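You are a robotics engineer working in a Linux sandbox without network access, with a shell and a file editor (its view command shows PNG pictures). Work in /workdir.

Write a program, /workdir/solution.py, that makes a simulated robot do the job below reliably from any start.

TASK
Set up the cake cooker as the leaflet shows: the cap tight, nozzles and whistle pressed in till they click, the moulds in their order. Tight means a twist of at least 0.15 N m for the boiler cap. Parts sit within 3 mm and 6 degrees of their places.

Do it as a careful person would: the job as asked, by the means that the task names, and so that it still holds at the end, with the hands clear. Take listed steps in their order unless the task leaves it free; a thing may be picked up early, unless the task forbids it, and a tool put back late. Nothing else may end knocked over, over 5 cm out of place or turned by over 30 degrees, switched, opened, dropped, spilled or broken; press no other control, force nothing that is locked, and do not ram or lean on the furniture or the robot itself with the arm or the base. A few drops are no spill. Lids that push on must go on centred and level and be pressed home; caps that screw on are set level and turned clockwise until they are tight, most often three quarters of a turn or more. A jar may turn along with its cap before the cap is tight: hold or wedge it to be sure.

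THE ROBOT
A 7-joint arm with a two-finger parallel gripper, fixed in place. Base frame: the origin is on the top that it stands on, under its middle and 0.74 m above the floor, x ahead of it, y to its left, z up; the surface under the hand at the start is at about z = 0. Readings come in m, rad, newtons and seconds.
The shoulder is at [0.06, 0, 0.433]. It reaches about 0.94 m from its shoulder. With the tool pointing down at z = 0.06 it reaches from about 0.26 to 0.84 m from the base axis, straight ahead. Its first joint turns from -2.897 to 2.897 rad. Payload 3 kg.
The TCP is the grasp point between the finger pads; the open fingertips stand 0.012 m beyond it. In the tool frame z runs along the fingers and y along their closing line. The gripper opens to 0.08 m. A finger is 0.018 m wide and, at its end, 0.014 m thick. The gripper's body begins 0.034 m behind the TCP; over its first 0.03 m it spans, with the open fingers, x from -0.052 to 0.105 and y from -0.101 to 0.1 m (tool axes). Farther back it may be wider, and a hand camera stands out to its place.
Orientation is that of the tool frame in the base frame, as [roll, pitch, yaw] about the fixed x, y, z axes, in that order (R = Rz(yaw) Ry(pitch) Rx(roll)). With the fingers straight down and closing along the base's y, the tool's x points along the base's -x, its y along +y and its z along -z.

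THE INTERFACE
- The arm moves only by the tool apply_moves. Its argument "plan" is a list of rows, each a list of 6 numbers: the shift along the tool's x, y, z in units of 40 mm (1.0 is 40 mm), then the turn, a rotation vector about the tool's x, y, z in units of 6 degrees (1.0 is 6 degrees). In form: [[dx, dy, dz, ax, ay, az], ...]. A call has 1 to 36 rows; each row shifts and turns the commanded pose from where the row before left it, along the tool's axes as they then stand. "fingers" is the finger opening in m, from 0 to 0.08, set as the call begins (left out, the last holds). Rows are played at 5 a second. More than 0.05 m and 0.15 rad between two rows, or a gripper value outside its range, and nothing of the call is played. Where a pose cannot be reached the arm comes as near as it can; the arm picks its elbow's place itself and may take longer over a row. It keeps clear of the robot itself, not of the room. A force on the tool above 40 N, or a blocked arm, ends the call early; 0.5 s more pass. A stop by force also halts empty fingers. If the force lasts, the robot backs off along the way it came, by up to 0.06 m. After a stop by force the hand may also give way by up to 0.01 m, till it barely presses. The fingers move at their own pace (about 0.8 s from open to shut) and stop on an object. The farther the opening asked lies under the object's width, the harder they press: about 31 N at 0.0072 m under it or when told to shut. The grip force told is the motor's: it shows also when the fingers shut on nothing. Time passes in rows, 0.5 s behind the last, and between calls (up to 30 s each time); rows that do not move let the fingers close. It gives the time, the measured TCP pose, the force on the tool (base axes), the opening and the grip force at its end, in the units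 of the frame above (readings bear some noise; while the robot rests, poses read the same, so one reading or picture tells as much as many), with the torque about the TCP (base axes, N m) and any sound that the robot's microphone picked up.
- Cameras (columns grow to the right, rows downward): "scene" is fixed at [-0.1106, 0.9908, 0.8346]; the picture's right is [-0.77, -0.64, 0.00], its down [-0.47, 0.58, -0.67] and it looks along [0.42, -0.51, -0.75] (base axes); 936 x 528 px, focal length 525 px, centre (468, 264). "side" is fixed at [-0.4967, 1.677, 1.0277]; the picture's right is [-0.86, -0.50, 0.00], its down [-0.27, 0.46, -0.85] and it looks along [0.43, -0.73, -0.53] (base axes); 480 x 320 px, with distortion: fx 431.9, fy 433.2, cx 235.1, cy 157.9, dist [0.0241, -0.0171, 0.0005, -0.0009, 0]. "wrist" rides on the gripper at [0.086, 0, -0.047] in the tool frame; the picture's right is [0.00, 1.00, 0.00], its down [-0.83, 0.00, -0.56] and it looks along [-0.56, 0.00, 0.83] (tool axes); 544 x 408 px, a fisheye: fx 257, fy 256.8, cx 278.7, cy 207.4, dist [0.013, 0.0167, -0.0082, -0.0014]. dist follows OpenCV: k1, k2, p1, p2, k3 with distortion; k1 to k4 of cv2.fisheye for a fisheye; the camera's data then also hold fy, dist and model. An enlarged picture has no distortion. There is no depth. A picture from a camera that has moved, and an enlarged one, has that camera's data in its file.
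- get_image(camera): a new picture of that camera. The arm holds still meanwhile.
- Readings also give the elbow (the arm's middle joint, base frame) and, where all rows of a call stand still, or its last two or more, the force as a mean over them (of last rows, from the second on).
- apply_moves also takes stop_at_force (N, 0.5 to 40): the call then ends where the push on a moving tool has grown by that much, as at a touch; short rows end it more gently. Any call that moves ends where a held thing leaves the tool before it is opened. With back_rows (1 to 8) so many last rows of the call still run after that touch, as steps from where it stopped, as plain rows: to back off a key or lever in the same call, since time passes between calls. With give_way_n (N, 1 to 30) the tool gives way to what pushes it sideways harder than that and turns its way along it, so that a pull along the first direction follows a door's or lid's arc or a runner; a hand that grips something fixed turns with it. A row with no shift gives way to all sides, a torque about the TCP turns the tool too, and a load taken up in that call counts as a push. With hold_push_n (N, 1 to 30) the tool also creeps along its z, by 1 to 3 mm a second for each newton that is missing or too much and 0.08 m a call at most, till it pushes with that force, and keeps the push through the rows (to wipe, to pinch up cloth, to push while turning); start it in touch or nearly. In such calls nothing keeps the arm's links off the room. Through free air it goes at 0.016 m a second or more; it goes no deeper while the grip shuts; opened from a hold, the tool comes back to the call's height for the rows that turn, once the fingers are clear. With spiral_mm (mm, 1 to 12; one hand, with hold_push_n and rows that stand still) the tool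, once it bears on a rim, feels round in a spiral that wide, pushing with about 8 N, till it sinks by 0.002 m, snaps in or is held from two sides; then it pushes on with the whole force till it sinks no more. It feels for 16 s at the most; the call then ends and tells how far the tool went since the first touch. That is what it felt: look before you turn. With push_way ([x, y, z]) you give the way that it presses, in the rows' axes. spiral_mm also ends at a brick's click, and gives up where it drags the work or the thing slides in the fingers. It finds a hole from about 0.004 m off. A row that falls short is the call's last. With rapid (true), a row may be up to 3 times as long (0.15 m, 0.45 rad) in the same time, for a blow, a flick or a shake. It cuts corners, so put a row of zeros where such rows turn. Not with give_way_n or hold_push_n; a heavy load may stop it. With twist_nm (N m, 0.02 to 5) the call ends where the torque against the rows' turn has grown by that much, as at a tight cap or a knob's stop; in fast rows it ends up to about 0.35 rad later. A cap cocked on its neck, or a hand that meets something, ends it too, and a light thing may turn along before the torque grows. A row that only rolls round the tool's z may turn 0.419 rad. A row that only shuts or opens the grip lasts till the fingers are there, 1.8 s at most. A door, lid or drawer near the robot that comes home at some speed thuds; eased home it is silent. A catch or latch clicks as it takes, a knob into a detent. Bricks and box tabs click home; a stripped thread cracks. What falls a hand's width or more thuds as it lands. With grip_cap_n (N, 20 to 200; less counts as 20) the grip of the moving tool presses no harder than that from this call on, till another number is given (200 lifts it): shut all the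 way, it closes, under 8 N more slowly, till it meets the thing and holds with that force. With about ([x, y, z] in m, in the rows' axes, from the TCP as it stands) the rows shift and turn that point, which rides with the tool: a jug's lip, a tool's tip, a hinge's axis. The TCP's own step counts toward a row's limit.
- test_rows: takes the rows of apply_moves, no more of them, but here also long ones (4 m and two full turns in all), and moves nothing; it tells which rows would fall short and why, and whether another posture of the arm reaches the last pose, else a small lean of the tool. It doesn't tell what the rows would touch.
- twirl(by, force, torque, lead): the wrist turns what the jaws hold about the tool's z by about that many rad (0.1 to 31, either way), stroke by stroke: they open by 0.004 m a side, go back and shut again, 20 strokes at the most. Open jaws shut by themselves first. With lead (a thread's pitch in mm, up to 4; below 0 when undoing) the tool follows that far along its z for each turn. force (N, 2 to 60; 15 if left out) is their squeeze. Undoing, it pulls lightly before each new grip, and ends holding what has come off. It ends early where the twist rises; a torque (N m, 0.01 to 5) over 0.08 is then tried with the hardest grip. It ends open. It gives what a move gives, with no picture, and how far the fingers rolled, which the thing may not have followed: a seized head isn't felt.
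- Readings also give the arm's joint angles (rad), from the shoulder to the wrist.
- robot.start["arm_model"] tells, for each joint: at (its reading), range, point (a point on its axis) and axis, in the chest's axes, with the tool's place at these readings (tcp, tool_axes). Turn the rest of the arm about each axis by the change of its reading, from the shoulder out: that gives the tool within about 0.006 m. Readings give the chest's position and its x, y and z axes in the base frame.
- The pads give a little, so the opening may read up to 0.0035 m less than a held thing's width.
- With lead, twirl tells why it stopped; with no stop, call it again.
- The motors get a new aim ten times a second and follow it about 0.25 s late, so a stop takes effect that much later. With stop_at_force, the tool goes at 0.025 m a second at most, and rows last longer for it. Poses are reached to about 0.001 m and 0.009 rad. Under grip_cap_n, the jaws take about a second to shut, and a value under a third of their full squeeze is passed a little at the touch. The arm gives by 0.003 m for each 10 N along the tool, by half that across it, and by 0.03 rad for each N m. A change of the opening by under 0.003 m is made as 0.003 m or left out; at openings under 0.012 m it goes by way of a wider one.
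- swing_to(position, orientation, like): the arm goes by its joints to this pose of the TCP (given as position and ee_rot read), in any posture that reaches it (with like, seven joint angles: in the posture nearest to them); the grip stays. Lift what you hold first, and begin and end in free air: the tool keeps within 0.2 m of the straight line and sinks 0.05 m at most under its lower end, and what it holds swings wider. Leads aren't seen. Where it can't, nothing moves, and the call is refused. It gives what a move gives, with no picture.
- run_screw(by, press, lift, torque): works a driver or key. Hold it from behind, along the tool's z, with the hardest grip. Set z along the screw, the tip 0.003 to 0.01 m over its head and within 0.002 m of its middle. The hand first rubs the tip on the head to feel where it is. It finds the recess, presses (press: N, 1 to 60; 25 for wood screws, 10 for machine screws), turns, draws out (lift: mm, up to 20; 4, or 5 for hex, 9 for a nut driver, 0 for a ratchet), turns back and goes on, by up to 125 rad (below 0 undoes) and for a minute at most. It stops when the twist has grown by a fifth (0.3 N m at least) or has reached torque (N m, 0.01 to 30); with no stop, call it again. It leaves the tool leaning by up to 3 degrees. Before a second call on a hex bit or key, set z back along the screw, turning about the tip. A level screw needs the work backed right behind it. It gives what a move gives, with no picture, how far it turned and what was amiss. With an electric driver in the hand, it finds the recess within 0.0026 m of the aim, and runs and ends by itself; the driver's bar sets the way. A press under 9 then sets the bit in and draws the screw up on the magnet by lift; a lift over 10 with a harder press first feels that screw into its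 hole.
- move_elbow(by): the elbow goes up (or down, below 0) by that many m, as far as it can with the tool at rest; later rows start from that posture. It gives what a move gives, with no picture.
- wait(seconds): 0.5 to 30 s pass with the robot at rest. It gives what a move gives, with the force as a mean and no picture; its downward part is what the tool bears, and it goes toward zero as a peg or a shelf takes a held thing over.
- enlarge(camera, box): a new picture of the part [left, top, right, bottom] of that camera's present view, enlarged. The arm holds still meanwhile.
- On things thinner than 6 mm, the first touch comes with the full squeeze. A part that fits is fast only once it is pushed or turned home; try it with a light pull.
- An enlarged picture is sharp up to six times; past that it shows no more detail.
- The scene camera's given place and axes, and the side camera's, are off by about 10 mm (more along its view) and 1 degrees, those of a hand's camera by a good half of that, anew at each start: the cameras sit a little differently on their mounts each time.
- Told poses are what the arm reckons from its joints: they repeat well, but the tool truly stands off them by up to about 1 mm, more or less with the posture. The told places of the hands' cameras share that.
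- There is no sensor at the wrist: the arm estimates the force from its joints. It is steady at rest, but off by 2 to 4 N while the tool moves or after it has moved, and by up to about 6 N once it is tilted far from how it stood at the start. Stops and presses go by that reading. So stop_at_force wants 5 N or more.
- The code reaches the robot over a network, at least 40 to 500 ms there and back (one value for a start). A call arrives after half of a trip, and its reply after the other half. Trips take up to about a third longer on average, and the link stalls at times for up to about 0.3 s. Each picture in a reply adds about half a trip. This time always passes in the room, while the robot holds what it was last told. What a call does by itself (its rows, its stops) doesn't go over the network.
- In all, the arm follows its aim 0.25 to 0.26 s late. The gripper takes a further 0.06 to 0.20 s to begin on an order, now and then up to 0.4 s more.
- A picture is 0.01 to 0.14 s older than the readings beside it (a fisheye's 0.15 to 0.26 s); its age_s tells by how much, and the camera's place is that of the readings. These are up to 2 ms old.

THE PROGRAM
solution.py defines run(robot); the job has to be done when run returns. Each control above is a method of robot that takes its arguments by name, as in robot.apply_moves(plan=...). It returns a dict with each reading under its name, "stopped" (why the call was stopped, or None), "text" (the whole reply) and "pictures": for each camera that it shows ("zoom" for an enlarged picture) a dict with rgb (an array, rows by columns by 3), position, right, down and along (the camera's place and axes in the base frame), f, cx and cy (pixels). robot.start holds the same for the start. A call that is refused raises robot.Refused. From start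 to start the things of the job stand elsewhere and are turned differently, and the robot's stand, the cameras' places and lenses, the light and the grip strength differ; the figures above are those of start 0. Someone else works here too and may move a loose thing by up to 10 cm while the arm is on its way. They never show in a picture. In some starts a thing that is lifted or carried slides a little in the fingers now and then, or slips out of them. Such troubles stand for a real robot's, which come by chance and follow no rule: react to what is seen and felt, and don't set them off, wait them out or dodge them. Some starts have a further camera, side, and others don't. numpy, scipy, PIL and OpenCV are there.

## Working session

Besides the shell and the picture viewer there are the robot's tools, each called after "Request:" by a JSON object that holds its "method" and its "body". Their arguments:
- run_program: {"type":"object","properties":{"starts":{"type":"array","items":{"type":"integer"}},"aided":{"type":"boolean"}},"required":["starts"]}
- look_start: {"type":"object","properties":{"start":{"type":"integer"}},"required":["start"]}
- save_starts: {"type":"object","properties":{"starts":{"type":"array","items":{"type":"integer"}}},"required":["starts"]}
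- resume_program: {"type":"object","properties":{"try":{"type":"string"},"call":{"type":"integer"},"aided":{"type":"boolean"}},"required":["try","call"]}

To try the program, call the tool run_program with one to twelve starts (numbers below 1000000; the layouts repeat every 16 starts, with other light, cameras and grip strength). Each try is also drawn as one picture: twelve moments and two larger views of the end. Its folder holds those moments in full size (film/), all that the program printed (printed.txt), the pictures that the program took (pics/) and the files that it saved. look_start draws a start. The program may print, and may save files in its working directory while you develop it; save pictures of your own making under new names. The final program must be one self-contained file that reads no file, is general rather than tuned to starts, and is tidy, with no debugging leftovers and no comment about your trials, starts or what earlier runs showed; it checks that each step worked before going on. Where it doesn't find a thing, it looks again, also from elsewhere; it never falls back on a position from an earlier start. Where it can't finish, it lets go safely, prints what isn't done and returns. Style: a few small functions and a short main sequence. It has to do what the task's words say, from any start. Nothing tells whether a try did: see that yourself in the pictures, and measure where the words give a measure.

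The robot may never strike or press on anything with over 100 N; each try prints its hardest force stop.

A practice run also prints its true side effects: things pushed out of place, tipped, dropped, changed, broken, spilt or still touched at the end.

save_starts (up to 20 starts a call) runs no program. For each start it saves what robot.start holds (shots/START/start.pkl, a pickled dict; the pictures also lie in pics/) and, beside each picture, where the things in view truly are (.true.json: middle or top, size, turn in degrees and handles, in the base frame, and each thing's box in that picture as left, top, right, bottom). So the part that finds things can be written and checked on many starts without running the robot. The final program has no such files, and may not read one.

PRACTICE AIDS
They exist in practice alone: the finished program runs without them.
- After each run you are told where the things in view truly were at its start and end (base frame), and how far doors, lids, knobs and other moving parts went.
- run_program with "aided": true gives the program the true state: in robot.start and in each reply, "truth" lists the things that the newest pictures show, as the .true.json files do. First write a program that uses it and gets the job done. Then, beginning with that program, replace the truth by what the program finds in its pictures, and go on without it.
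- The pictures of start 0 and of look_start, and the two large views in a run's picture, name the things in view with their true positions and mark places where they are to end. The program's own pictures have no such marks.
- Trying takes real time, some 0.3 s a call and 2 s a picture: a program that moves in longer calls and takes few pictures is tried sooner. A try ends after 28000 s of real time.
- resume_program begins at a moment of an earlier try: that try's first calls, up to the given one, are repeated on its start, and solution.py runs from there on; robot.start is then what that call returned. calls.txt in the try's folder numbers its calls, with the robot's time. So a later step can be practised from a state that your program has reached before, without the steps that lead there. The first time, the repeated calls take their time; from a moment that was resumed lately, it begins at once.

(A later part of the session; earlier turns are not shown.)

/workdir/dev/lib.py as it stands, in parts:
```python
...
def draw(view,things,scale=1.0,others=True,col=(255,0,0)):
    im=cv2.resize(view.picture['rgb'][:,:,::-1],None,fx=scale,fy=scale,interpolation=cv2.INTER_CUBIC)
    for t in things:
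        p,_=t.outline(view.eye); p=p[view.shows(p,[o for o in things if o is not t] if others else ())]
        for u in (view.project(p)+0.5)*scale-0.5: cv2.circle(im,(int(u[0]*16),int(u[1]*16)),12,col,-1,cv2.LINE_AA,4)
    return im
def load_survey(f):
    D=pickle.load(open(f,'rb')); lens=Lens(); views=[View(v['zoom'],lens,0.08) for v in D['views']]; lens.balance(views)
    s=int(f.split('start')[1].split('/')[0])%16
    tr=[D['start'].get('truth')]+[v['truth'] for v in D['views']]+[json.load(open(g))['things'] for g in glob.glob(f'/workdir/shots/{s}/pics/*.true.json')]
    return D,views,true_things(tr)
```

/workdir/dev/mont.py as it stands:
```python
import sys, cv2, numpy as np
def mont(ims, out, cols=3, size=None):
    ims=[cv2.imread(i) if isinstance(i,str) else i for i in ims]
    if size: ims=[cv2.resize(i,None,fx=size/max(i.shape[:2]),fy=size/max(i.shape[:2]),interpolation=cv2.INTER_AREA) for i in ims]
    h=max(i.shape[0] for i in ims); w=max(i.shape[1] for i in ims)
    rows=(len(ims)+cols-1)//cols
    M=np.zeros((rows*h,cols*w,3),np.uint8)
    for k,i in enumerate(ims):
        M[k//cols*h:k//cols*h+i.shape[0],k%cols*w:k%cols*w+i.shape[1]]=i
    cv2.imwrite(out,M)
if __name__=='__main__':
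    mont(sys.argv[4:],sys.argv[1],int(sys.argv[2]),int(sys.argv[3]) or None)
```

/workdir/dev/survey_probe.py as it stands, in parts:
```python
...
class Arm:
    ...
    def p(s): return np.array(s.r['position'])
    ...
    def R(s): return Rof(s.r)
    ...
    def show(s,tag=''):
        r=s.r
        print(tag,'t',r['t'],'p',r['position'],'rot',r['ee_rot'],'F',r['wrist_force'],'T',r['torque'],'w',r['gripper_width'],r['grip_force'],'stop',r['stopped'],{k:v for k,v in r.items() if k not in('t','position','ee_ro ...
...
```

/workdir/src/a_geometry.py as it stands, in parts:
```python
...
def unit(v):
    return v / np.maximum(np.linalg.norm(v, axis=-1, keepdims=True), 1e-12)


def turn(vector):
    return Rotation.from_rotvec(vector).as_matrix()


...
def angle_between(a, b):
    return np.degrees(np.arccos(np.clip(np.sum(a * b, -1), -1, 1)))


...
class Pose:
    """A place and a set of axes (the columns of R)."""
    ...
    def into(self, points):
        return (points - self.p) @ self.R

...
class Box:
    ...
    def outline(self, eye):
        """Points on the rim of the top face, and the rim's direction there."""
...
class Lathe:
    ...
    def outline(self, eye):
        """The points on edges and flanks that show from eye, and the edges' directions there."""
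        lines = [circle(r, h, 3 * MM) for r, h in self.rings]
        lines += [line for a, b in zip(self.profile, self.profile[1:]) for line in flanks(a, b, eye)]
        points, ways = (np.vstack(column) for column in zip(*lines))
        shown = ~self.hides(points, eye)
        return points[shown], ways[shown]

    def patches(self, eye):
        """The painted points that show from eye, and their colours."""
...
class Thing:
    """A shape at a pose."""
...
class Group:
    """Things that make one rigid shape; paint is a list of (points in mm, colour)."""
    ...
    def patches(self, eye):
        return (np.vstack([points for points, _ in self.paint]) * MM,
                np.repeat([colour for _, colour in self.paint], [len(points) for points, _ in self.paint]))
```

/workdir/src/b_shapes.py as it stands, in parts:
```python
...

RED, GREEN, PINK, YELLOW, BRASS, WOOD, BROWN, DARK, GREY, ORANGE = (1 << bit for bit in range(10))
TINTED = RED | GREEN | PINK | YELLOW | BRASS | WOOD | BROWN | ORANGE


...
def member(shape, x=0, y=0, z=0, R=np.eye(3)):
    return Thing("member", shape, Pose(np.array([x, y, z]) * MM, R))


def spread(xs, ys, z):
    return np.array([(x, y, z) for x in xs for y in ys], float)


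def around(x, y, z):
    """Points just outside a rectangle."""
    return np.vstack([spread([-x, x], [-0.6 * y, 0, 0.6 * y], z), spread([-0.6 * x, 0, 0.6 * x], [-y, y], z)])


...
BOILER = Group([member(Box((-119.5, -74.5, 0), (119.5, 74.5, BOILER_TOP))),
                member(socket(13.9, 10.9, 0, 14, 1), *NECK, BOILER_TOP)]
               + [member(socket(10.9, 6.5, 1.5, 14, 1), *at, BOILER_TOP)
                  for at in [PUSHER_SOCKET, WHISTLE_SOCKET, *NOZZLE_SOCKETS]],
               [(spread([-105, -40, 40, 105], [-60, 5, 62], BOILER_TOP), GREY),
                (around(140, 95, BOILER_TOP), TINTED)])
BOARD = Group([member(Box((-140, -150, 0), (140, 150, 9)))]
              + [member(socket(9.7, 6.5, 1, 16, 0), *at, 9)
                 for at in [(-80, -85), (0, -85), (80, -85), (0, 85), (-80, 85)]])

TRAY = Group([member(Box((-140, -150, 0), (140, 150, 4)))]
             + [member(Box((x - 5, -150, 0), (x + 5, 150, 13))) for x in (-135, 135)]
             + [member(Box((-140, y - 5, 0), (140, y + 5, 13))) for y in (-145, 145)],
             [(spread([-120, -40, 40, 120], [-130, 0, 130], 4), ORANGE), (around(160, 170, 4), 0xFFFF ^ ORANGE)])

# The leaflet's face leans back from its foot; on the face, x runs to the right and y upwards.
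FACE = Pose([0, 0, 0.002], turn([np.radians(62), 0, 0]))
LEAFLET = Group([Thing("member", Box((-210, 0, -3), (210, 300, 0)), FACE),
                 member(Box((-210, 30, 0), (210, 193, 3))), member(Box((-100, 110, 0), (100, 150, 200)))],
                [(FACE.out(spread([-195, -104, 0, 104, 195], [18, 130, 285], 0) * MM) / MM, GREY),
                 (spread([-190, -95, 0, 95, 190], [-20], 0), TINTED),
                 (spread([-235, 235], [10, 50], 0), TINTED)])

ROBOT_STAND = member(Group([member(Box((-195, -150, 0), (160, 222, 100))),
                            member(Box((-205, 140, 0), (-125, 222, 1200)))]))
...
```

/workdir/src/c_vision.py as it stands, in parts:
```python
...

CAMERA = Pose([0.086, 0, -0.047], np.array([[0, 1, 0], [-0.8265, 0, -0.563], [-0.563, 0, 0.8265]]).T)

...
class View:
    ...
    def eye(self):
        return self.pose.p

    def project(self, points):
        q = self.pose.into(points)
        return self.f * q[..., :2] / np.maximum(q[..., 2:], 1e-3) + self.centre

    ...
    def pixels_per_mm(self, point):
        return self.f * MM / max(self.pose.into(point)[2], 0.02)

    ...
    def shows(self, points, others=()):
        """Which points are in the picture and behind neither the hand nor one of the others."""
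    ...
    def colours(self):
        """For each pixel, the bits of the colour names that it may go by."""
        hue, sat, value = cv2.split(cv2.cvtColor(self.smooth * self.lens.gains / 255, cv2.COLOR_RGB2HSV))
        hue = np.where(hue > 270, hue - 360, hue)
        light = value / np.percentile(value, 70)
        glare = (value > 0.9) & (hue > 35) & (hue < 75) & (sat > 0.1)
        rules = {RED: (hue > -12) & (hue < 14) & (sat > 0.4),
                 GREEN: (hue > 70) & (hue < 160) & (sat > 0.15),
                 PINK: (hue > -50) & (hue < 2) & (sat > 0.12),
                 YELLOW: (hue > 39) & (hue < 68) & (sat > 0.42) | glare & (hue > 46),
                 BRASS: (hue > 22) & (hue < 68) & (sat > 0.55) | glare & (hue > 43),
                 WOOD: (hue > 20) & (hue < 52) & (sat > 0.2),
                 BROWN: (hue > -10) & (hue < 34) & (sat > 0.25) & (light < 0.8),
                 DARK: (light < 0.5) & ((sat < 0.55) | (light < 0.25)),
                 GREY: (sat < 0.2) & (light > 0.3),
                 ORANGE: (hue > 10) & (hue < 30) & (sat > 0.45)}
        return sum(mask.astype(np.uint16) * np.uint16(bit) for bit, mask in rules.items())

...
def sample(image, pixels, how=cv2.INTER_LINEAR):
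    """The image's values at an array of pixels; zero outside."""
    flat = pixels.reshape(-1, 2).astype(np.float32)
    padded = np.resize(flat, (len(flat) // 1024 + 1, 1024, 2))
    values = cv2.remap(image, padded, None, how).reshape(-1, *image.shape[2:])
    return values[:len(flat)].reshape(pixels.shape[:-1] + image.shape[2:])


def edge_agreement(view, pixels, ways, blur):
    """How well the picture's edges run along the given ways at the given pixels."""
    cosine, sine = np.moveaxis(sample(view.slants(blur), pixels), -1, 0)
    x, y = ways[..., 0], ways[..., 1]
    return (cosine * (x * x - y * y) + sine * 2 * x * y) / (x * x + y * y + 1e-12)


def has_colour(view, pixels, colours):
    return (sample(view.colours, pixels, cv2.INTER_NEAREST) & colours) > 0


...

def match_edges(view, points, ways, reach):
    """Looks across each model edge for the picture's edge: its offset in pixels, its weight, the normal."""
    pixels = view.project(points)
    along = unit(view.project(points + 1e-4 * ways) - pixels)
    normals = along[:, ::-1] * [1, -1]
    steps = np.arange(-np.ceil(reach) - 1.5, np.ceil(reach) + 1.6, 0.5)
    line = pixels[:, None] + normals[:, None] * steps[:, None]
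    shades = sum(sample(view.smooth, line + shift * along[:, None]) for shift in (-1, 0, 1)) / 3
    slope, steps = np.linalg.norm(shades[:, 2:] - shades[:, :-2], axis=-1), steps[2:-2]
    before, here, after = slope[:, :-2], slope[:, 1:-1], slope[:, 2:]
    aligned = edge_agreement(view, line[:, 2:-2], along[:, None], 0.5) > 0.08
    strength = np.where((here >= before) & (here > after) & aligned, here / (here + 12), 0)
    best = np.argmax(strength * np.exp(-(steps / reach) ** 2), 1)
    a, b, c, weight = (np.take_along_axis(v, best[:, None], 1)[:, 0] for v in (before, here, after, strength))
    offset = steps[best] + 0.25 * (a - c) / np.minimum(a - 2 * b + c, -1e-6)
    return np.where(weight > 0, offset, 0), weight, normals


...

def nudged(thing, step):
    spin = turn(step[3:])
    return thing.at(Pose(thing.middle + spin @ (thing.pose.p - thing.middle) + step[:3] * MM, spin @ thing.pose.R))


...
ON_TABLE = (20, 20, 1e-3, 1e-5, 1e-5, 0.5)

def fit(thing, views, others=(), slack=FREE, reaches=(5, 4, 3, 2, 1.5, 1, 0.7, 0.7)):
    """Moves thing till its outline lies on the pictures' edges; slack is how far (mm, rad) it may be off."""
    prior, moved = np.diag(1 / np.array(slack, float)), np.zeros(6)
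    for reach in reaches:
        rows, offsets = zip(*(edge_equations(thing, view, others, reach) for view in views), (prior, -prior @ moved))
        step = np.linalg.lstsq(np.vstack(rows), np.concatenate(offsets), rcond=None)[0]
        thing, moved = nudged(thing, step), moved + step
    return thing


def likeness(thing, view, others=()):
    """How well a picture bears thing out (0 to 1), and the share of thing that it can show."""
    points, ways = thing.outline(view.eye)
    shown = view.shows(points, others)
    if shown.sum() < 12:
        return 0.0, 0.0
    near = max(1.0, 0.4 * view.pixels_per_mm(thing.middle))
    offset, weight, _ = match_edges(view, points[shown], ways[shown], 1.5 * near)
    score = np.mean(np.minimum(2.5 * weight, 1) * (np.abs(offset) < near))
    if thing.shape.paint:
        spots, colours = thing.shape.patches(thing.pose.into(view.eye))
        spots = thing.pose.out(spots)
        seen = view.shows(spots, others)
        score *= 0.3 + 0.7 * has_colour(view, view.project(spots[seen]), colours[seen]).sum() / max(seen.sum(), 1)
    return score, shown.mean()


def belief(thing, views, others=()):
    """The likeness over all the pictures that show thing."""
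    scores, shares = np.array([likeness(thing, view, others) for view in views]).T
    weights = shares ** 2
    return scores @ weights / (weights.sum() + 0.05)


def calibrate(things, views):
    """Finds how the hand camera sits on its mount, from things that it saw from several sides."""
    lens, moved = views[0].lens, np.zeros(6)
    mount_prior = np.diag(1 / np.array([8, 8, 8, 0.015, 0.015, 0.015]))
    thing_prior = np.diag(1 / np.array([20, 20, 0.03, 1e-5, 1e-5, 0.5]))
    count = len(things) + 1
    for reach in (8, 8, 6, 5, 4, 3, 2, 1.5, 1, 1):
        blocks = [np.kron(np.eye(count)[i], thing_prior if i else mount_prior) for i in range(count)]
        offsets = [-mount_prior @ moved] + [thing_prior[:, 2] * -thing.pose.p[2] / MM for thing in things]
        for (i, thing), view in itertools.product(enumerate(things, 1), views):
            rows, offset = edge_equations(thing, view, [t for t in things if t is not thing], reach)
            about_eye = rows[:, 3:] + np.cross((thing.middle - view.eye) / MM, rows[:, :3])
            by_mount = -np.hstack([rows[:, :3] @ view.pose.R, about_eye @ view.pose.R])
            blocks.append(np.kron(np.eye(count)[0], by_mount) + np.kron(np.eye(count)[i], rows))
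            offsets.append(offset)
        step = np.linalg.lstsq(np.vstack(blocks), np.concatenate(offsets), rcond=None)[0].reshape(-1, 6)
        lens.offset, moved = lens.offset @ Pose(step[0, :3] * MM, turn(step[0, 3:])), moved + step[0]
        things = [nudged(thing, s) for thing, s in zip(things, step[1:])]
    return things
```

View /workdir/dev/m.png

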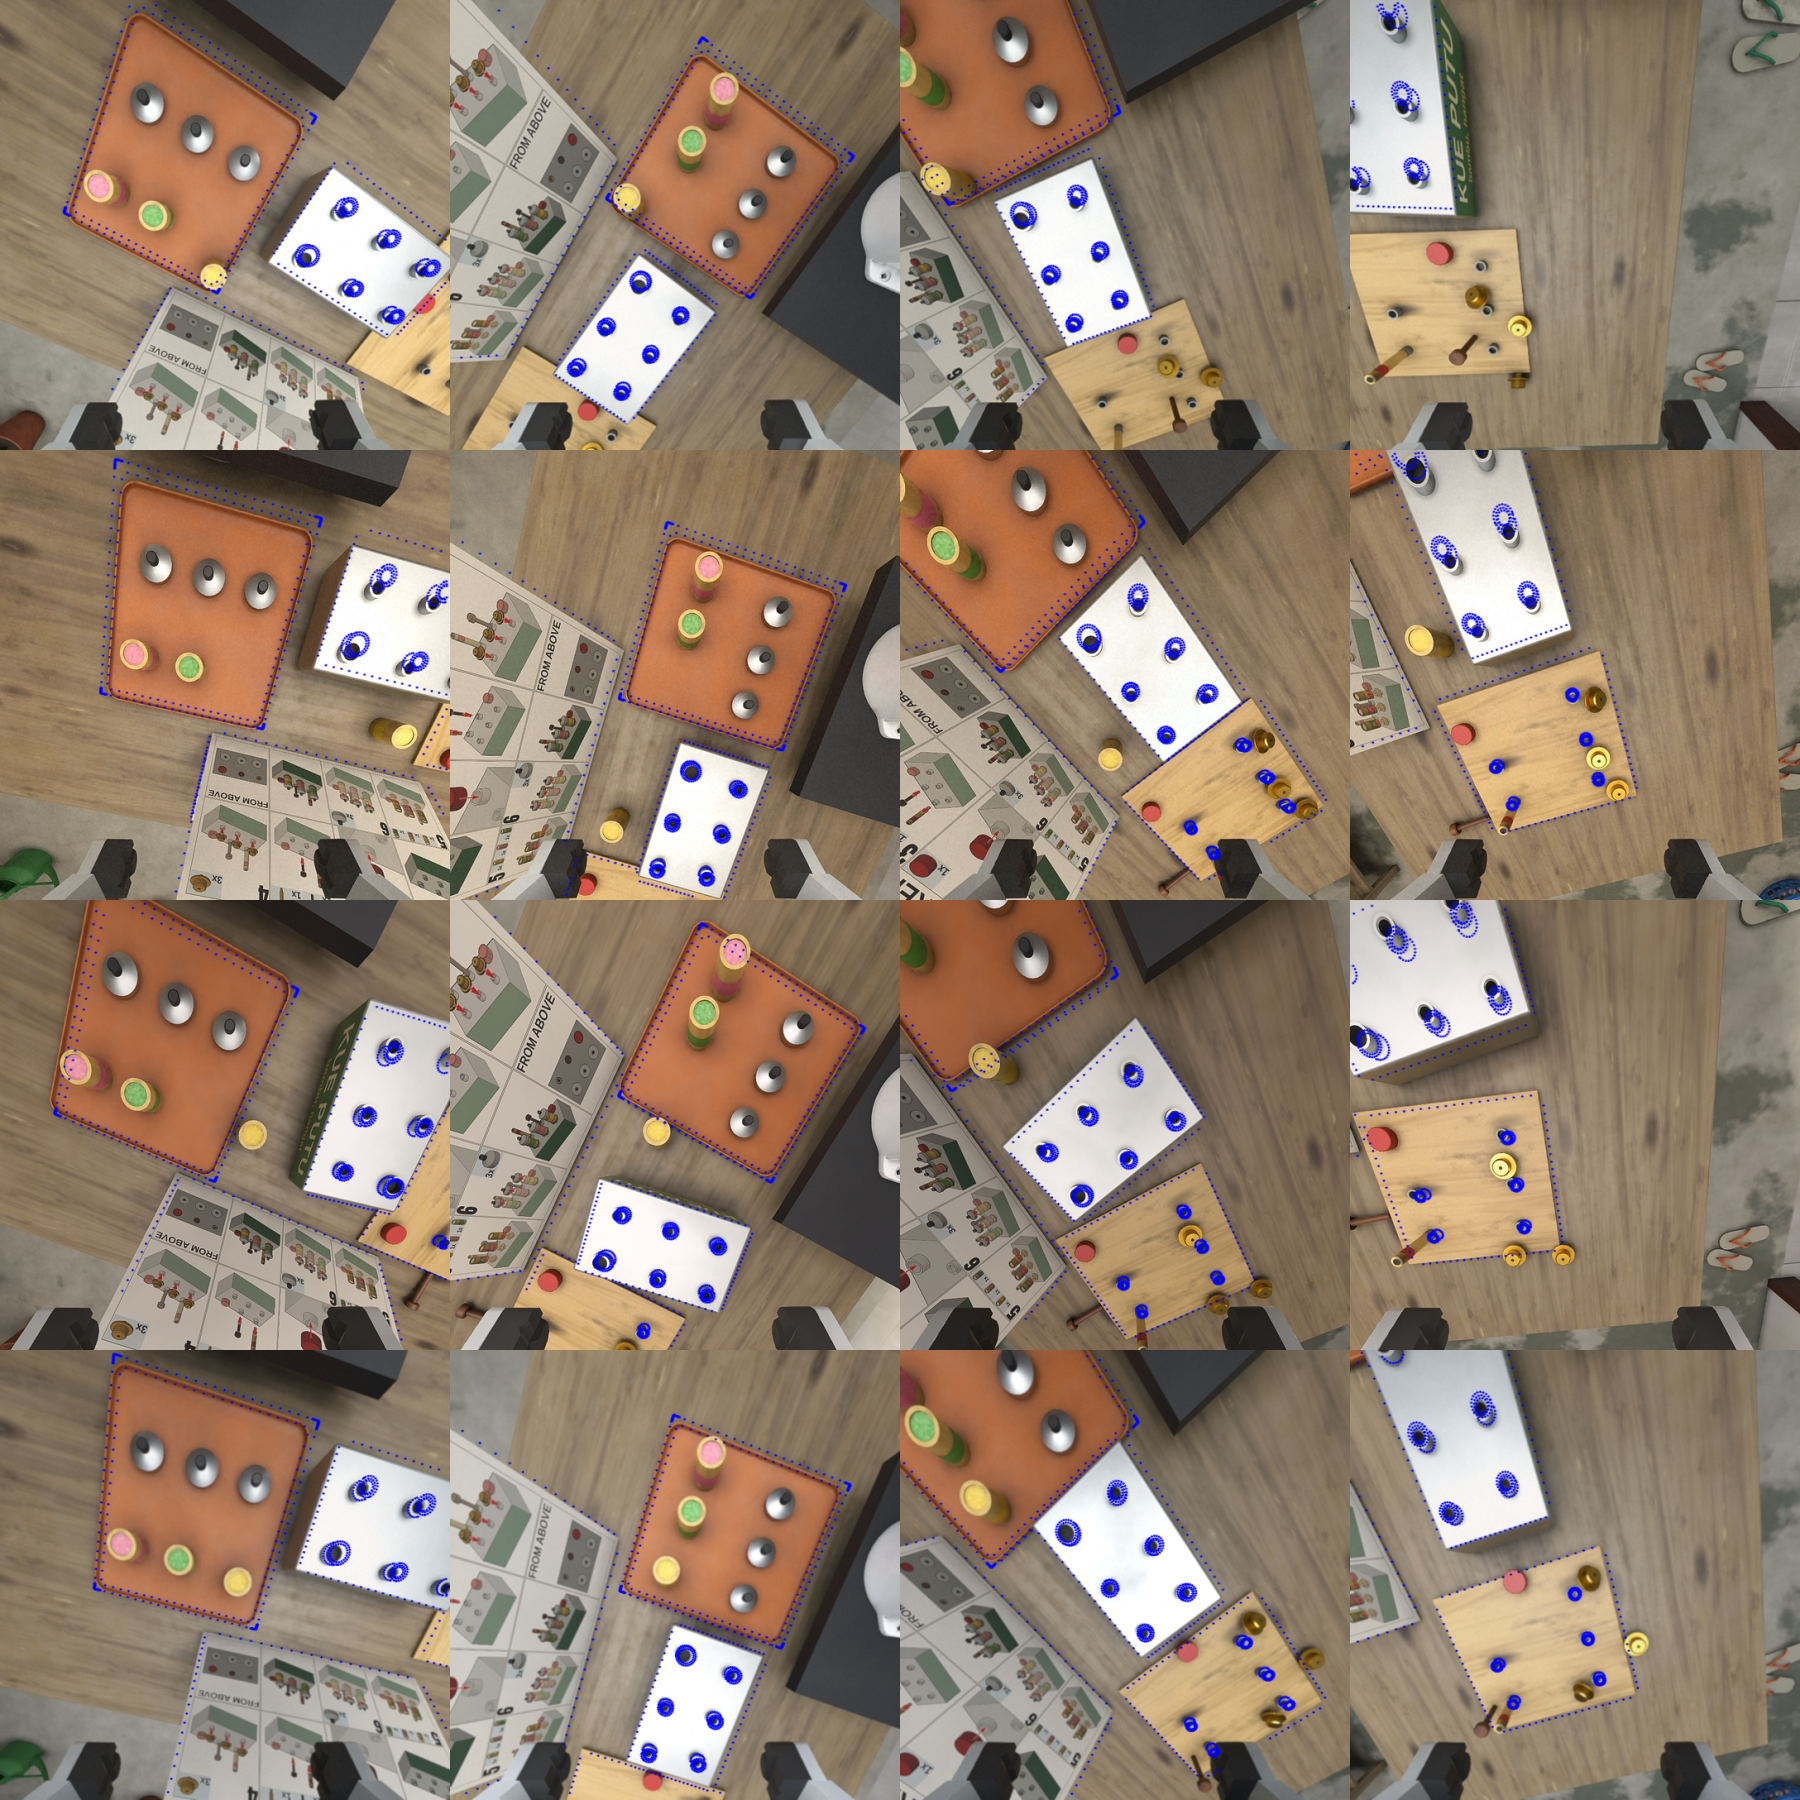

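```bash
cd /workdir; python3 - <<'E'
s=open('src/c_vision.py').read()
s=s.replace('''CAMERA = Pose([0.086, 0, -0.047], np.array([[0, 1, 0], [-0.8265, 0, -0.563], [-0.563, 0, 0.8265]]).T)''',
'''CAMERA = Pose([0.0855, 0, -0.0467], np.array([[0, 1, 0], [-0.8267, 0, -0.5626], [-0.5626, 0, 0.8267]]).T)''')
a=s.index('def match_edges'); b=s.index('def nudged')
s=s[:a]+'''def square_grid(reach, step):
    ticks = np.arange(-np.ceil(reach / step), np.ceil(reach / step) + 1) * step
    return np.stack(np.meshgrid(ticks, ticks), -1).reshape(-1, 2)


def sketch(thing, view, others):
    """The outline that shows in view: its points, their pixels, its directions there, and the share shown."""
    points, ways = thing.outline(view.eye)
    shown = view.shows(points, others)
    pixels = view.project(points[shown])
    return points[shown], pixels, unit(view.project(points[shown] + 1e-4 * ways[shown]) - pixels), shown.mean()


def best_shift(view, pixels, ways, reach):
    """The shift (pixels) at which a whole outline lies best on the picture's edges."""
    blur, every = (1 if reach < 8 else 2 if reach < 40 else 4), len(pixels) // 200 + 1
    shifts = square_grid(reach, blur)
    agreement = edge_agreement(view, pixels[::every] + shifts[:, None], ways[::every], blur).mean(1)
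    return shifts[np.argmax(agreement - 0.03 * np.sum((shifts / reach) ** 2, 1))]


def match_edges(view, pixels, ways, reach):
    """Looks across each model edge for the picture's edge: its offset in pixels and its weight."""
    steps = np.arange(-np.ceil(reach) - 1.5, np.ceil(reach) + 1.6, 0.5)
    line = pixels[:, None] + (ways[:, ::-1] * [1, -1])[:, None] * steps[:, None]
    shades = sum(sample(view.smooth, line + shift * ways[:, None]) for shift in (-1, 0, 1)) / 3
    slope, steps = np.linalg.norm(shades[:, 2:] - shades[:, :-2], axis=-1), steps[2:-2]
    before, here, after = slope[:, :-2], slope[:, 1:-1], slope[:, 2:]
    aligned = edge_agreement(view, line[:, 2:-2], ways[:, None], 0.5) > 0.08
    strength = np.where((here >= before) & (here > after) & aligned, here / (here + 12), 0)
    best = np.argmax(strength * np.exp(-(steps / reach) ** 2), 1)
    a, b, c, weight = (np.take_along_axis(v, best[:, None], 1)[:, 0] for v in (before, here, after, strength))
    return np.where(weight > 0, steps[best] + 0.25 * (a - c) / np.minimum(a - 2 * b + c, -1e-6), 0), weight


def edge_equations(thing, view, others, reach_mm):
    """Linear equations, in mm, for the shift and the turn about its middle that bring thing onto the picture."""
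    points, pixels, ways, share = sketch(thing, view, others)
    if share < 0.25:
        return np.zeros((0, 6)), np.zeros(0)
    scale, normals, shift = view.pixels_per_mm(thing.middle), ways[:, ::-1] * [1, -1], np.zeros(2)
    if reach_mm > 3:
        shift, reach_mm = best_shift(view, pixels, ways, reach_mm * scale), 1.5 + reach_mm / 5
    reach = np.clip(reach_mm * scale, 1.5, 30)
    offset, weight = match_edges(view, pixels + shift, ways, reach)
    slope = np.stack([np.sum((view.project(points + 1e-5 * e) - pixels) * normals, -1) for e in np.eye(3)], -1) * 100
    rows = np.hstack([slope, np.cross((points - thing.middle) / MM, slope)])
    weight = weight / (1 + (2.5 * offset / reach) ** 2) / max(1.0, 0.15 * scale)
    return rows * weight[:, None], (offset + normals @ shift) * weight


'''+s[b:]
a=s.index('def likeness'); b=s.index('def belief')
s=s[:a]+'''def likeness(thing, view, others=()):
    """How well a picture bears thing out (0 to 1), and the share of thing that it can show."""
    _, pixels, ways, share = sketch(thing, view, others)
    if len(pixels) < 12:
        return 0.0, 0.0
    near = max(1.0, 0.4 * view.pixels_per_mm(thing.middle))
    offset, weight = match_edges(view, pixels, ways, 1.5 * near)
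    spots, colours = thing.shape.patches(thing.pose.into(view.eye))
    spots = thing.pose.out(spots)
    seen = view.shows(spots, others)
    painted = (has_colour(view, view.project(spots[seen]), colours[seen]).sum() + 0.5) / (seen.sum() + 1)
    return np.mean(np.minimum(2.5 * weight, 1) * (np.abs(offset) < near)) * (0.3 + 0.7 * painted), share


'''+s[b:]
s=s.replace("reaches=(5, 4, 3, 2, 1.5, 1, 0.7, 0.7)","reaches=(6, 3, 2, 1.5, 1, 0.7, 0.7)")
s=s.replace("for reach in (8, 8, 6, 5, 4, 3, 2, 1.5, 1, 1):","for reach in reaches:").replace("def calibrate(things, views):","def calibrate(things, views, reaches):")
s=s.replace("lens, moved = views[0].lens, np.zeros(6)\n","lens = views[0].lens\n")
s=s.replace("offsets = [-mount_prior @ moved]","offsets = [-mount_prior @ np.r_[lens.offset.p / MM, Rotation.from_matrix(lens.offset.R).as_rotvec()]]\n        offsets").replace("        offsets + [thing_prior","        offsets += [thing_prior")
s=s.replace("lens.offset, moved = lens.offset @ Pose(step[0, :3] * MM, turn(step[0, 3:])), moved + step[0]","lens.offset = lens.offset @ Pose(step[0, :3] * MM, turn(step[0, 3:]))")
s=s.replace('''    padded = np.resize(flat, (len(flat) // 1024 + 1, 1024, 2))
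''','''    padded = np.pad(flat, ((0, 1024 - len(flat) % 1024), (0, 0))).reshape(-1, 1024, 2)
''')
open('src/c_vision.py','w').write(s)

s=open('src/b_shapes.py').read()
s=s.replace('''                 for at in [(-80, -85), (0, -85), (80, -85), (0, 85), (-80, 85)]])''','''                 for at in [(-80, -85), (0, -85), (80, -85), (0, 85), (-80, 85)]],
              [(spread([-120, -40, 40, 120], [-130, 0, 130], 9), PINE), (around(160, 170, 9), ANY ^ PINE)])''')
a=s.index('TRAY = Group'); b=s.index("# The leaflet's face")
s=s[:a]+'''TRAY = Group([member(Box((-139, -149, 0), (139, 149, 4)))],
             [(spread([-120, -40, 40, 120], [-130, 0, 130], 4), ORANGE), (around(160, 170, 4), ANY ^ ORANGE)])

'''+s[b:]
s=s.replace("RED, GREEN, PINK, YELLOW, BRASS, WOOD, BROWN, DARK, GREY, ORANGE = (1 << bit for bit in range(10))","RED, GREEN, PINK, YELLOW, BRASS, WOOD, BROWN, DARK, GREY, ORANGE, PINE = (1 << bit for bit in range(11))")
s=s.replace("| BROWN | ORANGE\n","| BROWN | ORANGE | PINE\n")
s=s.replace("ANY ^ PINE","~PINE").replace("ANY ^ ORANGE","~ORANGE")
open('src/b_shapes.py','w').write(s)
s=open('src/c_vision.py').read()
s=s.replace('''                 ORANGE: (hue > 10) & (hue < 30) & (sat > 0.45)}''','''                 ORANGE: (hue > 10) & (hue < 30) & (sat > 0.45),
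                 PINE: (hue > 30) & (hue < 52) & (sat > 0.36)}''')
s=s.replace('''    return (sample(view.colours, pixels, cv2.INTER_NEAREST) & colours) > 0''','''    return is_among(sample(view.colours, pixels, cv2.INTER_NEAREST), colours)''')
s=s.replace('''def has_colour(''','''def is_among(bits, colours):
    """Whether pixels have one of the colours; ~colours asks that they have none of them."""
    return np.where(colours > 0, bits & colours > 0, bits & ~colours == 0)


def has_colour(''').replace("mask.astype(np.uint16) * np.uint16(bit)","mask.astype(np.int16) * np.int16(bit)")
open('src/c_vision.py','w').write(s)
E
cat > src/d_search.py <<'E'


# ---------------------------------------------------------------- searching the table

MAP_CORNER, MAP_SIZE = np.array([-0.3, -1.0]), np.array([1.4, 2.0])


def votes(views, height, colours, cell):
    """A map of a level plane: 1 where all pictures show one of the colours, -1 where none does."""
    shape = tuple((MAP_SIZE / cell).astype(int))
    total, count = np.zeros(shape[::-1], np.float32), np.full(shape[::-1], 0.5, np.float32)
    for view in views:
        camera = np.array([[view.f, 0, view.centre[0]], [0, view.f, view.centre[1]], [0, 0, 1]]) @ view.pose.R.T
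        plane = np.column_stack([[cell, 0, 0], [0, cell, 0], np.r_[MAP_CORNER, height] - view.eye])
        vote = np.where(is_among(view.colours, colours), np.float32(1), np.float32(-1))
        vote = cv2.warpPerspective(vote, camera @ plane, shape, flags=cv2.WARP_INVERSE_MAP | cv2.INTER_NEAREST)
        total += vote
        count += np.abs(vote)
    return total / count


def peaks(score, cell, count):
    """The places of the highest peaks of a map, with their heights."""
    rows, columns = np.nonzero(score >= cv2.dilate(score, np.ones((11, 11))))
    best = np.argsort(-score[rows, columns])[:count]
    return [(score[r, c], np.r_[MAP_CORNER + cell * np.array([c, r]), 0]) for r, c in zip(rows[best], columns[best])]


def find_furnishing(kind, views, others=()):
    """Finds one of the large things that stand on the table by its colours, then by its outline."""
    shape, cell = FURNISHINGS[kind], 8 * MM
    spots, colours = shape.patches(None)
    vote = functools.cache(lambda z, c: cv2.GaussianBlur(votes(views, z, c, cell), (0, 0), 1))
    guesses = []
    for yaw in np.radians(np.arange(0, 360, 5)):
        score = 0
        for (x, y, z), colour in zip(spots @ turn(yaw * UP).T, colours):
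            layer = vote(round(z, 3), colour)
            score = score + cv2.warpAffine(layer, np.array([[1, 0, -x / cell], [0, 1, -y / cell]]), layer.shape[::-1])
        guesses += [(height, Pose(place, turn(yaw * UP))) for height, place in peaks(score, cell, 2)]
    poses = []
    for _, pose in sorted(guesses, key=lambda guess: -guess[0]):
        if all(np.linalg.norm(pose.p - p.p) > 0.04 or angle_between(pose.R[:, 0], p.R[:, 0]) > 20 for p in poses):
            poses.append(pose)
    fitted = [fit(Thing(kind, shape, pose), views, others, ON_TABLE, (20, 10, 5, 3, 2)) for pose in poses[:5]]
    return max(fitted, key=lambda thing: belief(thing, views, others))
E
python3 - <<'E'
s=open('/workdir/src/b_shapes.py').read()
s=s.replace('''ROBOT_STAND =''','''FURNISHINGS = {"boiler": BOILER, "leaflet": LEAFLET, "board": BOARD, "tray": TRAY}

ROBOT_STAND =''')
open('/workdir/src/b_shapes.py','w').write(s)
E
cat > dev/t4.py <<'E'
exec(open('/workdir/dev/lib.py').read())
ims=[]
def yaw(t): return np.degrees(np.arctan2(t.pose.R[1,0],t.pose.R[0,0]))
def err(g,T):
    t=[t for t in T if t.kind==g.kind]
    if not t: return '?'
    return f"{((g.pose.p-t[0].pose.p)/MM).round(1)} {(yaw(g)-yaw(t[0])+180)%360-180:.1f}"
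for f in sorted(glob.glob('/workdir/runs/006*/survey.pkl')):
    D,views,T=load_survey(f); t0=time.time(); lens=views[0].lens
    for r in ((25,15,8,4,3,2),(4,2,1.5,1,1)):
        b=find_furnishing('boiler',views); e0=err(b,T); b,=calibrate([b],views,r)
        print('  ',e0,'->',err(b,T),(lens.offset.p/MM).round(1),np.degrees(Rotation.from_matrix(lens.offset.R).as_rotvec()).round(2),round(belief(b,views),2),round(time.time()-t0,1))
    found=[b]
    for k in ('leaflet','board','tray'):
        g=find_furnishing(k,views,found[:2]); print('     ',k,err(g,T),round(belief(g,views,found[:2]),2),round(time.time()-t0,1)); found.append(g)
    ims.append(draw(views[2],found))
mont(ims,'/workdir/dev/m.png',4,450)
E
python3 dev/t4.py
```

```text
   [-1.5  1.8  0. ] 0.1 -> [ 0.3  1.  -0. ] 0.0 [-2.8 -0.4  0.8] [ 0.1   0.06 -0.02] 0.55 1.5
   [0.3 1.  0. ] -0.0 -> [ 0.3  1.  -0. ] 0.0 [-2.7  0.1  1. ] [ 0.18  0.06 -0.03] 0.56 2.6
      leaflet [2.1 0.3 0. ] 0.2 0.65 3.2
      board [-1.4 -7.4 -0. ] 3.8 0.22 4.2
      tray [-3.7 -1.7 -0. ] -180.0 0.78 4.8
   [ 2.1  5.8 -0. ] -1.9 -> [-0.9  0.5 -0. ] -1.0 [ 0.9 -4.8 -8.1] [0.13 0.44 0.49] 0.47 1.5
   [-0.6  0.6 -0. ] -0.9 -> [-0.3  0.2 -0. ] -0.6 [ 1.8 -4.6 -8.1] [0.19 0.29 0.53] 0.56 2.7
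      leaflet [1.9 0.9 0. ] -0.1 0.73 3.3
      board ? 0.57 4.4
      tray [-4.1 -2.  -0. ] 179.9 0.71 5.0
   [ 3.6  2.3 -0. ] 3.6 -> [-0.3 -1.  -0. ] 2.4 [ -1.1  -8.9 -17.9] [-0.89 -0.01  0.02] 0.45 1.5
   [-0.7 -0.7 -0. ] 0.1 -> [ 0. -1. -0.] 0.0 [ -2.   -2.2 -15.7] [ 0.13  0.06 -0.01] 0.65 2.7
      leaflet [1.  0.2 0. ] -0.4 0.79 3.3
      board [ 0.2 -1.2 -0. ] 0.1 0.69 4.4
      tray [-4.3 -4.4 -0. ] -180.0 0.81 5.0
   [-1.  -0.9  0. ] 5.6 -> [1.1 1.8 0. ] 3.4 [-11.2  -0.2  19.9] [0.64 1.73 0.87] 0.25 1.5
   [1.1 2.1 0. ] 3.2 -> [1.2 2.3 0. ] 3.1 [-8.2 -0.4 20.3] [0.57 1.29 0.71] 0.28 2.7
      leaflet [0.7 0.2 0. ] 0.7 0.36 3.3
      board [-1.1  2.2 -0. ] -0.5 0.39 4.4
      tray [-3.3  1.5  0. ] 179.8 0.58 5.0
   [ 2.3 -4.5 -0. ] -0.1 -> [-0.5 -0.5 -0. ] 0.3 [ 3.9 -0.6  9.8] [-0.3   0.18  0.07] 0.71 1.6
   [-0.5 -0.5  0. ] 0.3 -> [-0.5 -0.5 -0. ] 0.3 [ 3.7 -0.6  9.8] [-0.29  0.19  0.08] 0.71 2.9
      leaflet [0.7 0.1 0. ] -0.1 0.78 3.5
      board [ 0.2 -0.9 -0. ] 0.0 0.65 4.6
      tray [-4.9 -4.1 -0. ] 179.7 0.81 5.1
   [ 5.7  2.5 -0. ] 2.3 -> [-1.1  0.8 -0. ] 1.4 [  1.7  -3.3 -14.4] [-0.29 -0.91 -0.65] 0.43 1.5
   [-1.   1.2  0. ] 0.4 -> [-0.2  0.1 -0. ] 0.3 [ -0.2   0.7 -12.4] [ 0.22 -0.78 -0.63] 0.62 2.7
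      leaflet [ 0.9 -0.7  0. ] -0.1 0.73 3.2
      board [-0.4  0.4 -0. ] 0.1 0.59 4.3
      tray [-6.6  1.1 -0. ] 179.9 0.84 4.9
   [ 2.5  3.  -0. ] 1.7 -> [-0.7  1.1 -0. ] 0.4 [ 3.8 -3.  -3.6] [ 0.19 -0.37 -0.57] 0.59 1.6
   [-0.6  1.  -0. ] 0.1 -> [-0.4  0.4  0. ] 0.0 [ 3.  -2.6 -2.9] [ 0.36 -0.36 -0.48] 0.63 2.8
      leaflet [1.1 0.1 0. ] 0.6 0.72 3.3
      board [-0.   1.4  0. ] -0.3 0.59 4.3
      tray [-3.9 -2.8 -0. ] 0.0 0.81 4.9
   [ 3.2 -2.1 -0. ] 0.3 -> [-0.3  0.1 -0. ] -0.0 [ 1.6  0.8 -6.4] [-0.09  0.29  0.05] 0.52 1.4
   [-0.4  0.1  0. ] -0.1 -> [-0.5  0.  -0. ] -0.0 [ 1.6  1.3 -6. ] [0.01 0.31 0.04] 0.52 2.5
      leaflet [ 1.  -1.1  0. ] 0.3 0.7 3.1
      board [ 0.4 -1.2 -0. ] -0.4 0.47 4.0
      tray [-5.2 -4.8  0. ] 179.7 0.78 4.6
```

```bash
cd /workdir; python3 - <<'E'
s=open('src/c_vision.py').read()
a=s.index('def square_grid'); b=s.index('def sketch')
s=s[:a]+'''def ticks(reach, step):
    return np.arange(-round(reach / step), round(reach / step) + 1) * step


def square_grid(reach, step):
    return np.stack(np.meshgrid(ticks(reach, step), ticks(reach, step)), -1).reshape(-1, 2)


'''+s[b:]
a=s.index('def best_shift'); b=s.index('def match_edges')
s=s[:a]+'''def best_shift(view, pixels, ways, reach):
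    """The shifts (pixels) that slide, turn and stretch a whole outline onto the picture's edges."""
    blur, every = (1 if reach < 6 else 2 if reach < 12 else 4 if reach < 36 else 8), len(pixels) // 150 + 1
    spokes = pixels - pixels.mean(0)
    radius = np.linalg.norm(spokes, axis=1).mean()
    warps = np.array([(spin * spokes[:, ::-1] * [1, -1] + stretch * spokes) / radius
                      for spin in ticks(min(reach / 2, 0.08 * radius), blur)
                      for stretch in ticks(min(reach / 4, 0.04 * radius), blur)])
    slides = square_grid(reach, blur)
    trials = (pixels + warps)[:, None, ::every] + slides[:, None]
    score = edge_agreement(view, trials, ways[::every], blur).mean(-1) - 0.03 * np.sum((slides / reach) ** 2, 1)
    warp, slide = np.unravel_index(np.argmax(score), score.shape)
    return warps[warp] + slides[slide]


'''+s[b:]
s=s.replace("(offset + normals @ shift) * weight","(offset + np.sum(normals * shift, 1)) * weight")
open('src/c_vision.py','w').write(s)
E
python3 dev/t4.py
```

```text
   [-1.1  2.3  0. ] 0.1 -> [ 0.3  1.5 -0. ] 0.0 [-1.8 -1.1 -0.1] [-0.11  0.01 -0.1 ] 0.5 1.6
   [0.1 1.5 0. ] 0.0 -> [ 0.4  0.9 -0. ] -0.0 [-2.9 -0.8  0.4] [ 0.04  0.07 -0.  ] 0.54 2.8
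      leaflet [2.4 0.3 0. ] 0.2 0.67 3.4
      board [ 0.1  0.7 -0. ] 0.1 0.43 4.5
      tray [ 1.8  0.6 -0. ] -179.8 0.51 5.1
   [3.7 5.3 0. ] -0.2 -> [-0.5  0.7 -0. ] -0.5 [ 3.7 -6.2 -9.1] [-0.15  0.13  0.4 ] 0.53 1.7
   [-0.6  0.9  0. ] -0.5 -> [-0.2  0.8 -0. ] -0.5 [ 2.4 -4.7 -8.5] [0.09 0.26 0.46] 0.55 2.9
      leaflet [1.9 1.1 0. ] 0.1 0.71 3.5
      board ? 0.55 4.6
      tray [-0.7 -1.3  0. ] -179.9 0.66 5.2
   [ 2.9  3.8 -0. ] 1.2 -> [ 0.3 -0.3 -0. ] 0.0 [ -4.4  -0.9 -16.2] [0.18 0.45 0.08] 0.6 1.7
   [ 0.3 -0.2  0. ] -0.0 -> [ 0.1 -1.  -0. ] -0.0 [ -1.9  -1.9 -15.6] [ 0.16  0.05 -0.03] 0.64 3.0
      leaflet [1.  0.2 0. ] -0.3 0.81 3.7
      board [ 0.2 -1.  -0. ] 0.1 0.69 4.7
      tray [-3.1 -2.7 -0. ] -179.9 0.49 5.3
   [-1.5  1.3  0. ] 1.4 -> [0.6 1.  0. ] 0.4 [-0.5 -3.9 19.7] [0.1  0.15 0.11] 0.48 1.7
   [0.6 1.  0. ] 0.4 -> [0.9 0.1 0. ] 0.3 [-0.7 -2.8 21.3] [0.46 0.07 0.13] 0.56 3.0
      leaflet [2.  0.2 0. ] -0.0 0.77 3.7
      board [ 0.5  0.6 -0. ] -0.3 0.53 4.7
      tray [ 0.8 -2.   0. ] -180.0 0.53 5.4
   [ 2.  -4.2  0. ] 0.8 -> [-0.8 -0.4 -0. ] 0.3 [ 3.5 -1.7  9.2] [-0.47  0.24  0.08] 0.7 1.8
   [-0.8 -0.4  0. ] 0.3 -> [-0.6 -0.3 -0. ] 0.3 [ 3.4 -0.9  9.6] [-0.36  0.25  0.09] 0.71 3.1
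      leaflet [ 0.8 -0.   0. ] 0.0 0.8 3.9
      board [-0.  -0.7 -0. ] -0.0 0.67 5.0
      tray [-4.2 -2.9 -0. ] -0.2 0.63 5.6
   [7.4 4.1 0. ] 0.4 -> [-0.   0.3 -0. ] 0.3 [ -0.8  -0.3 -13.4] [ 0.   -0.69 -0.61] 0.62 1.9
   [-0.   0.3  0. ] 0.3 -> [-0.2  0.2 -0. ] 0.3 [ -0.3   0.4 -12.5] [ 0.17 -0.76 -0.63] 0.62 3.3
      leaflet [ 0.9 -0.6  0. ] -0.1 0.74 3.9
      board [-0.5  0.4 -0. ] 0.1 0.61 4.9
      tray [-4.2 -0.4  0. ] 180.0 0.6 5.6
   [ 0.9  4.6 -0. ] 0.4 -> [-0.3  0.8  0. ] -0.0 [ 3.5 -3.  -3.5] [ 0.24 -0.38 -0.54] 0.6 1.9
   [-0.4  0.7  0. ] 0.0 -> [-0.2  0.8  0. ] 0.0 [ 3.3 -2.6 -3.3] [ 0.29 -0.37 -0.53] 0.61 3.3
      leaflet [2.  0.9 0. ] 0.3 0.78 3.9
      board [-0.   2.2  0. ] -0.2 0.56 5.2
      tray [-3.6 -0.1 -0. ] -179.9 0.61 5.8
   [ 3.  -0.9 -0. ] 0.1 -> [-0.7  0.5 -0. ] 0.1 [ 1.7 -0.6 -7.3] [-0.34  0.38  0.04] 0.5 1.8
   [-0.8  0.4  0. ] 0.1 -> [-0.5  0.1 -0. ] -0.0 [ 2.7 -1.2 -7.5] [-0.41  0.18 -0.  ] 0.5 3.2
      leaflet [ 1.3 -1.1  0. ] 0.4 0.71 3.9
      board [ 0.5  0.  -0. ] -0.2 0.53 5.1
      tray [-0.7 -2.6  0. ] -179.9 0.62 5.8
```

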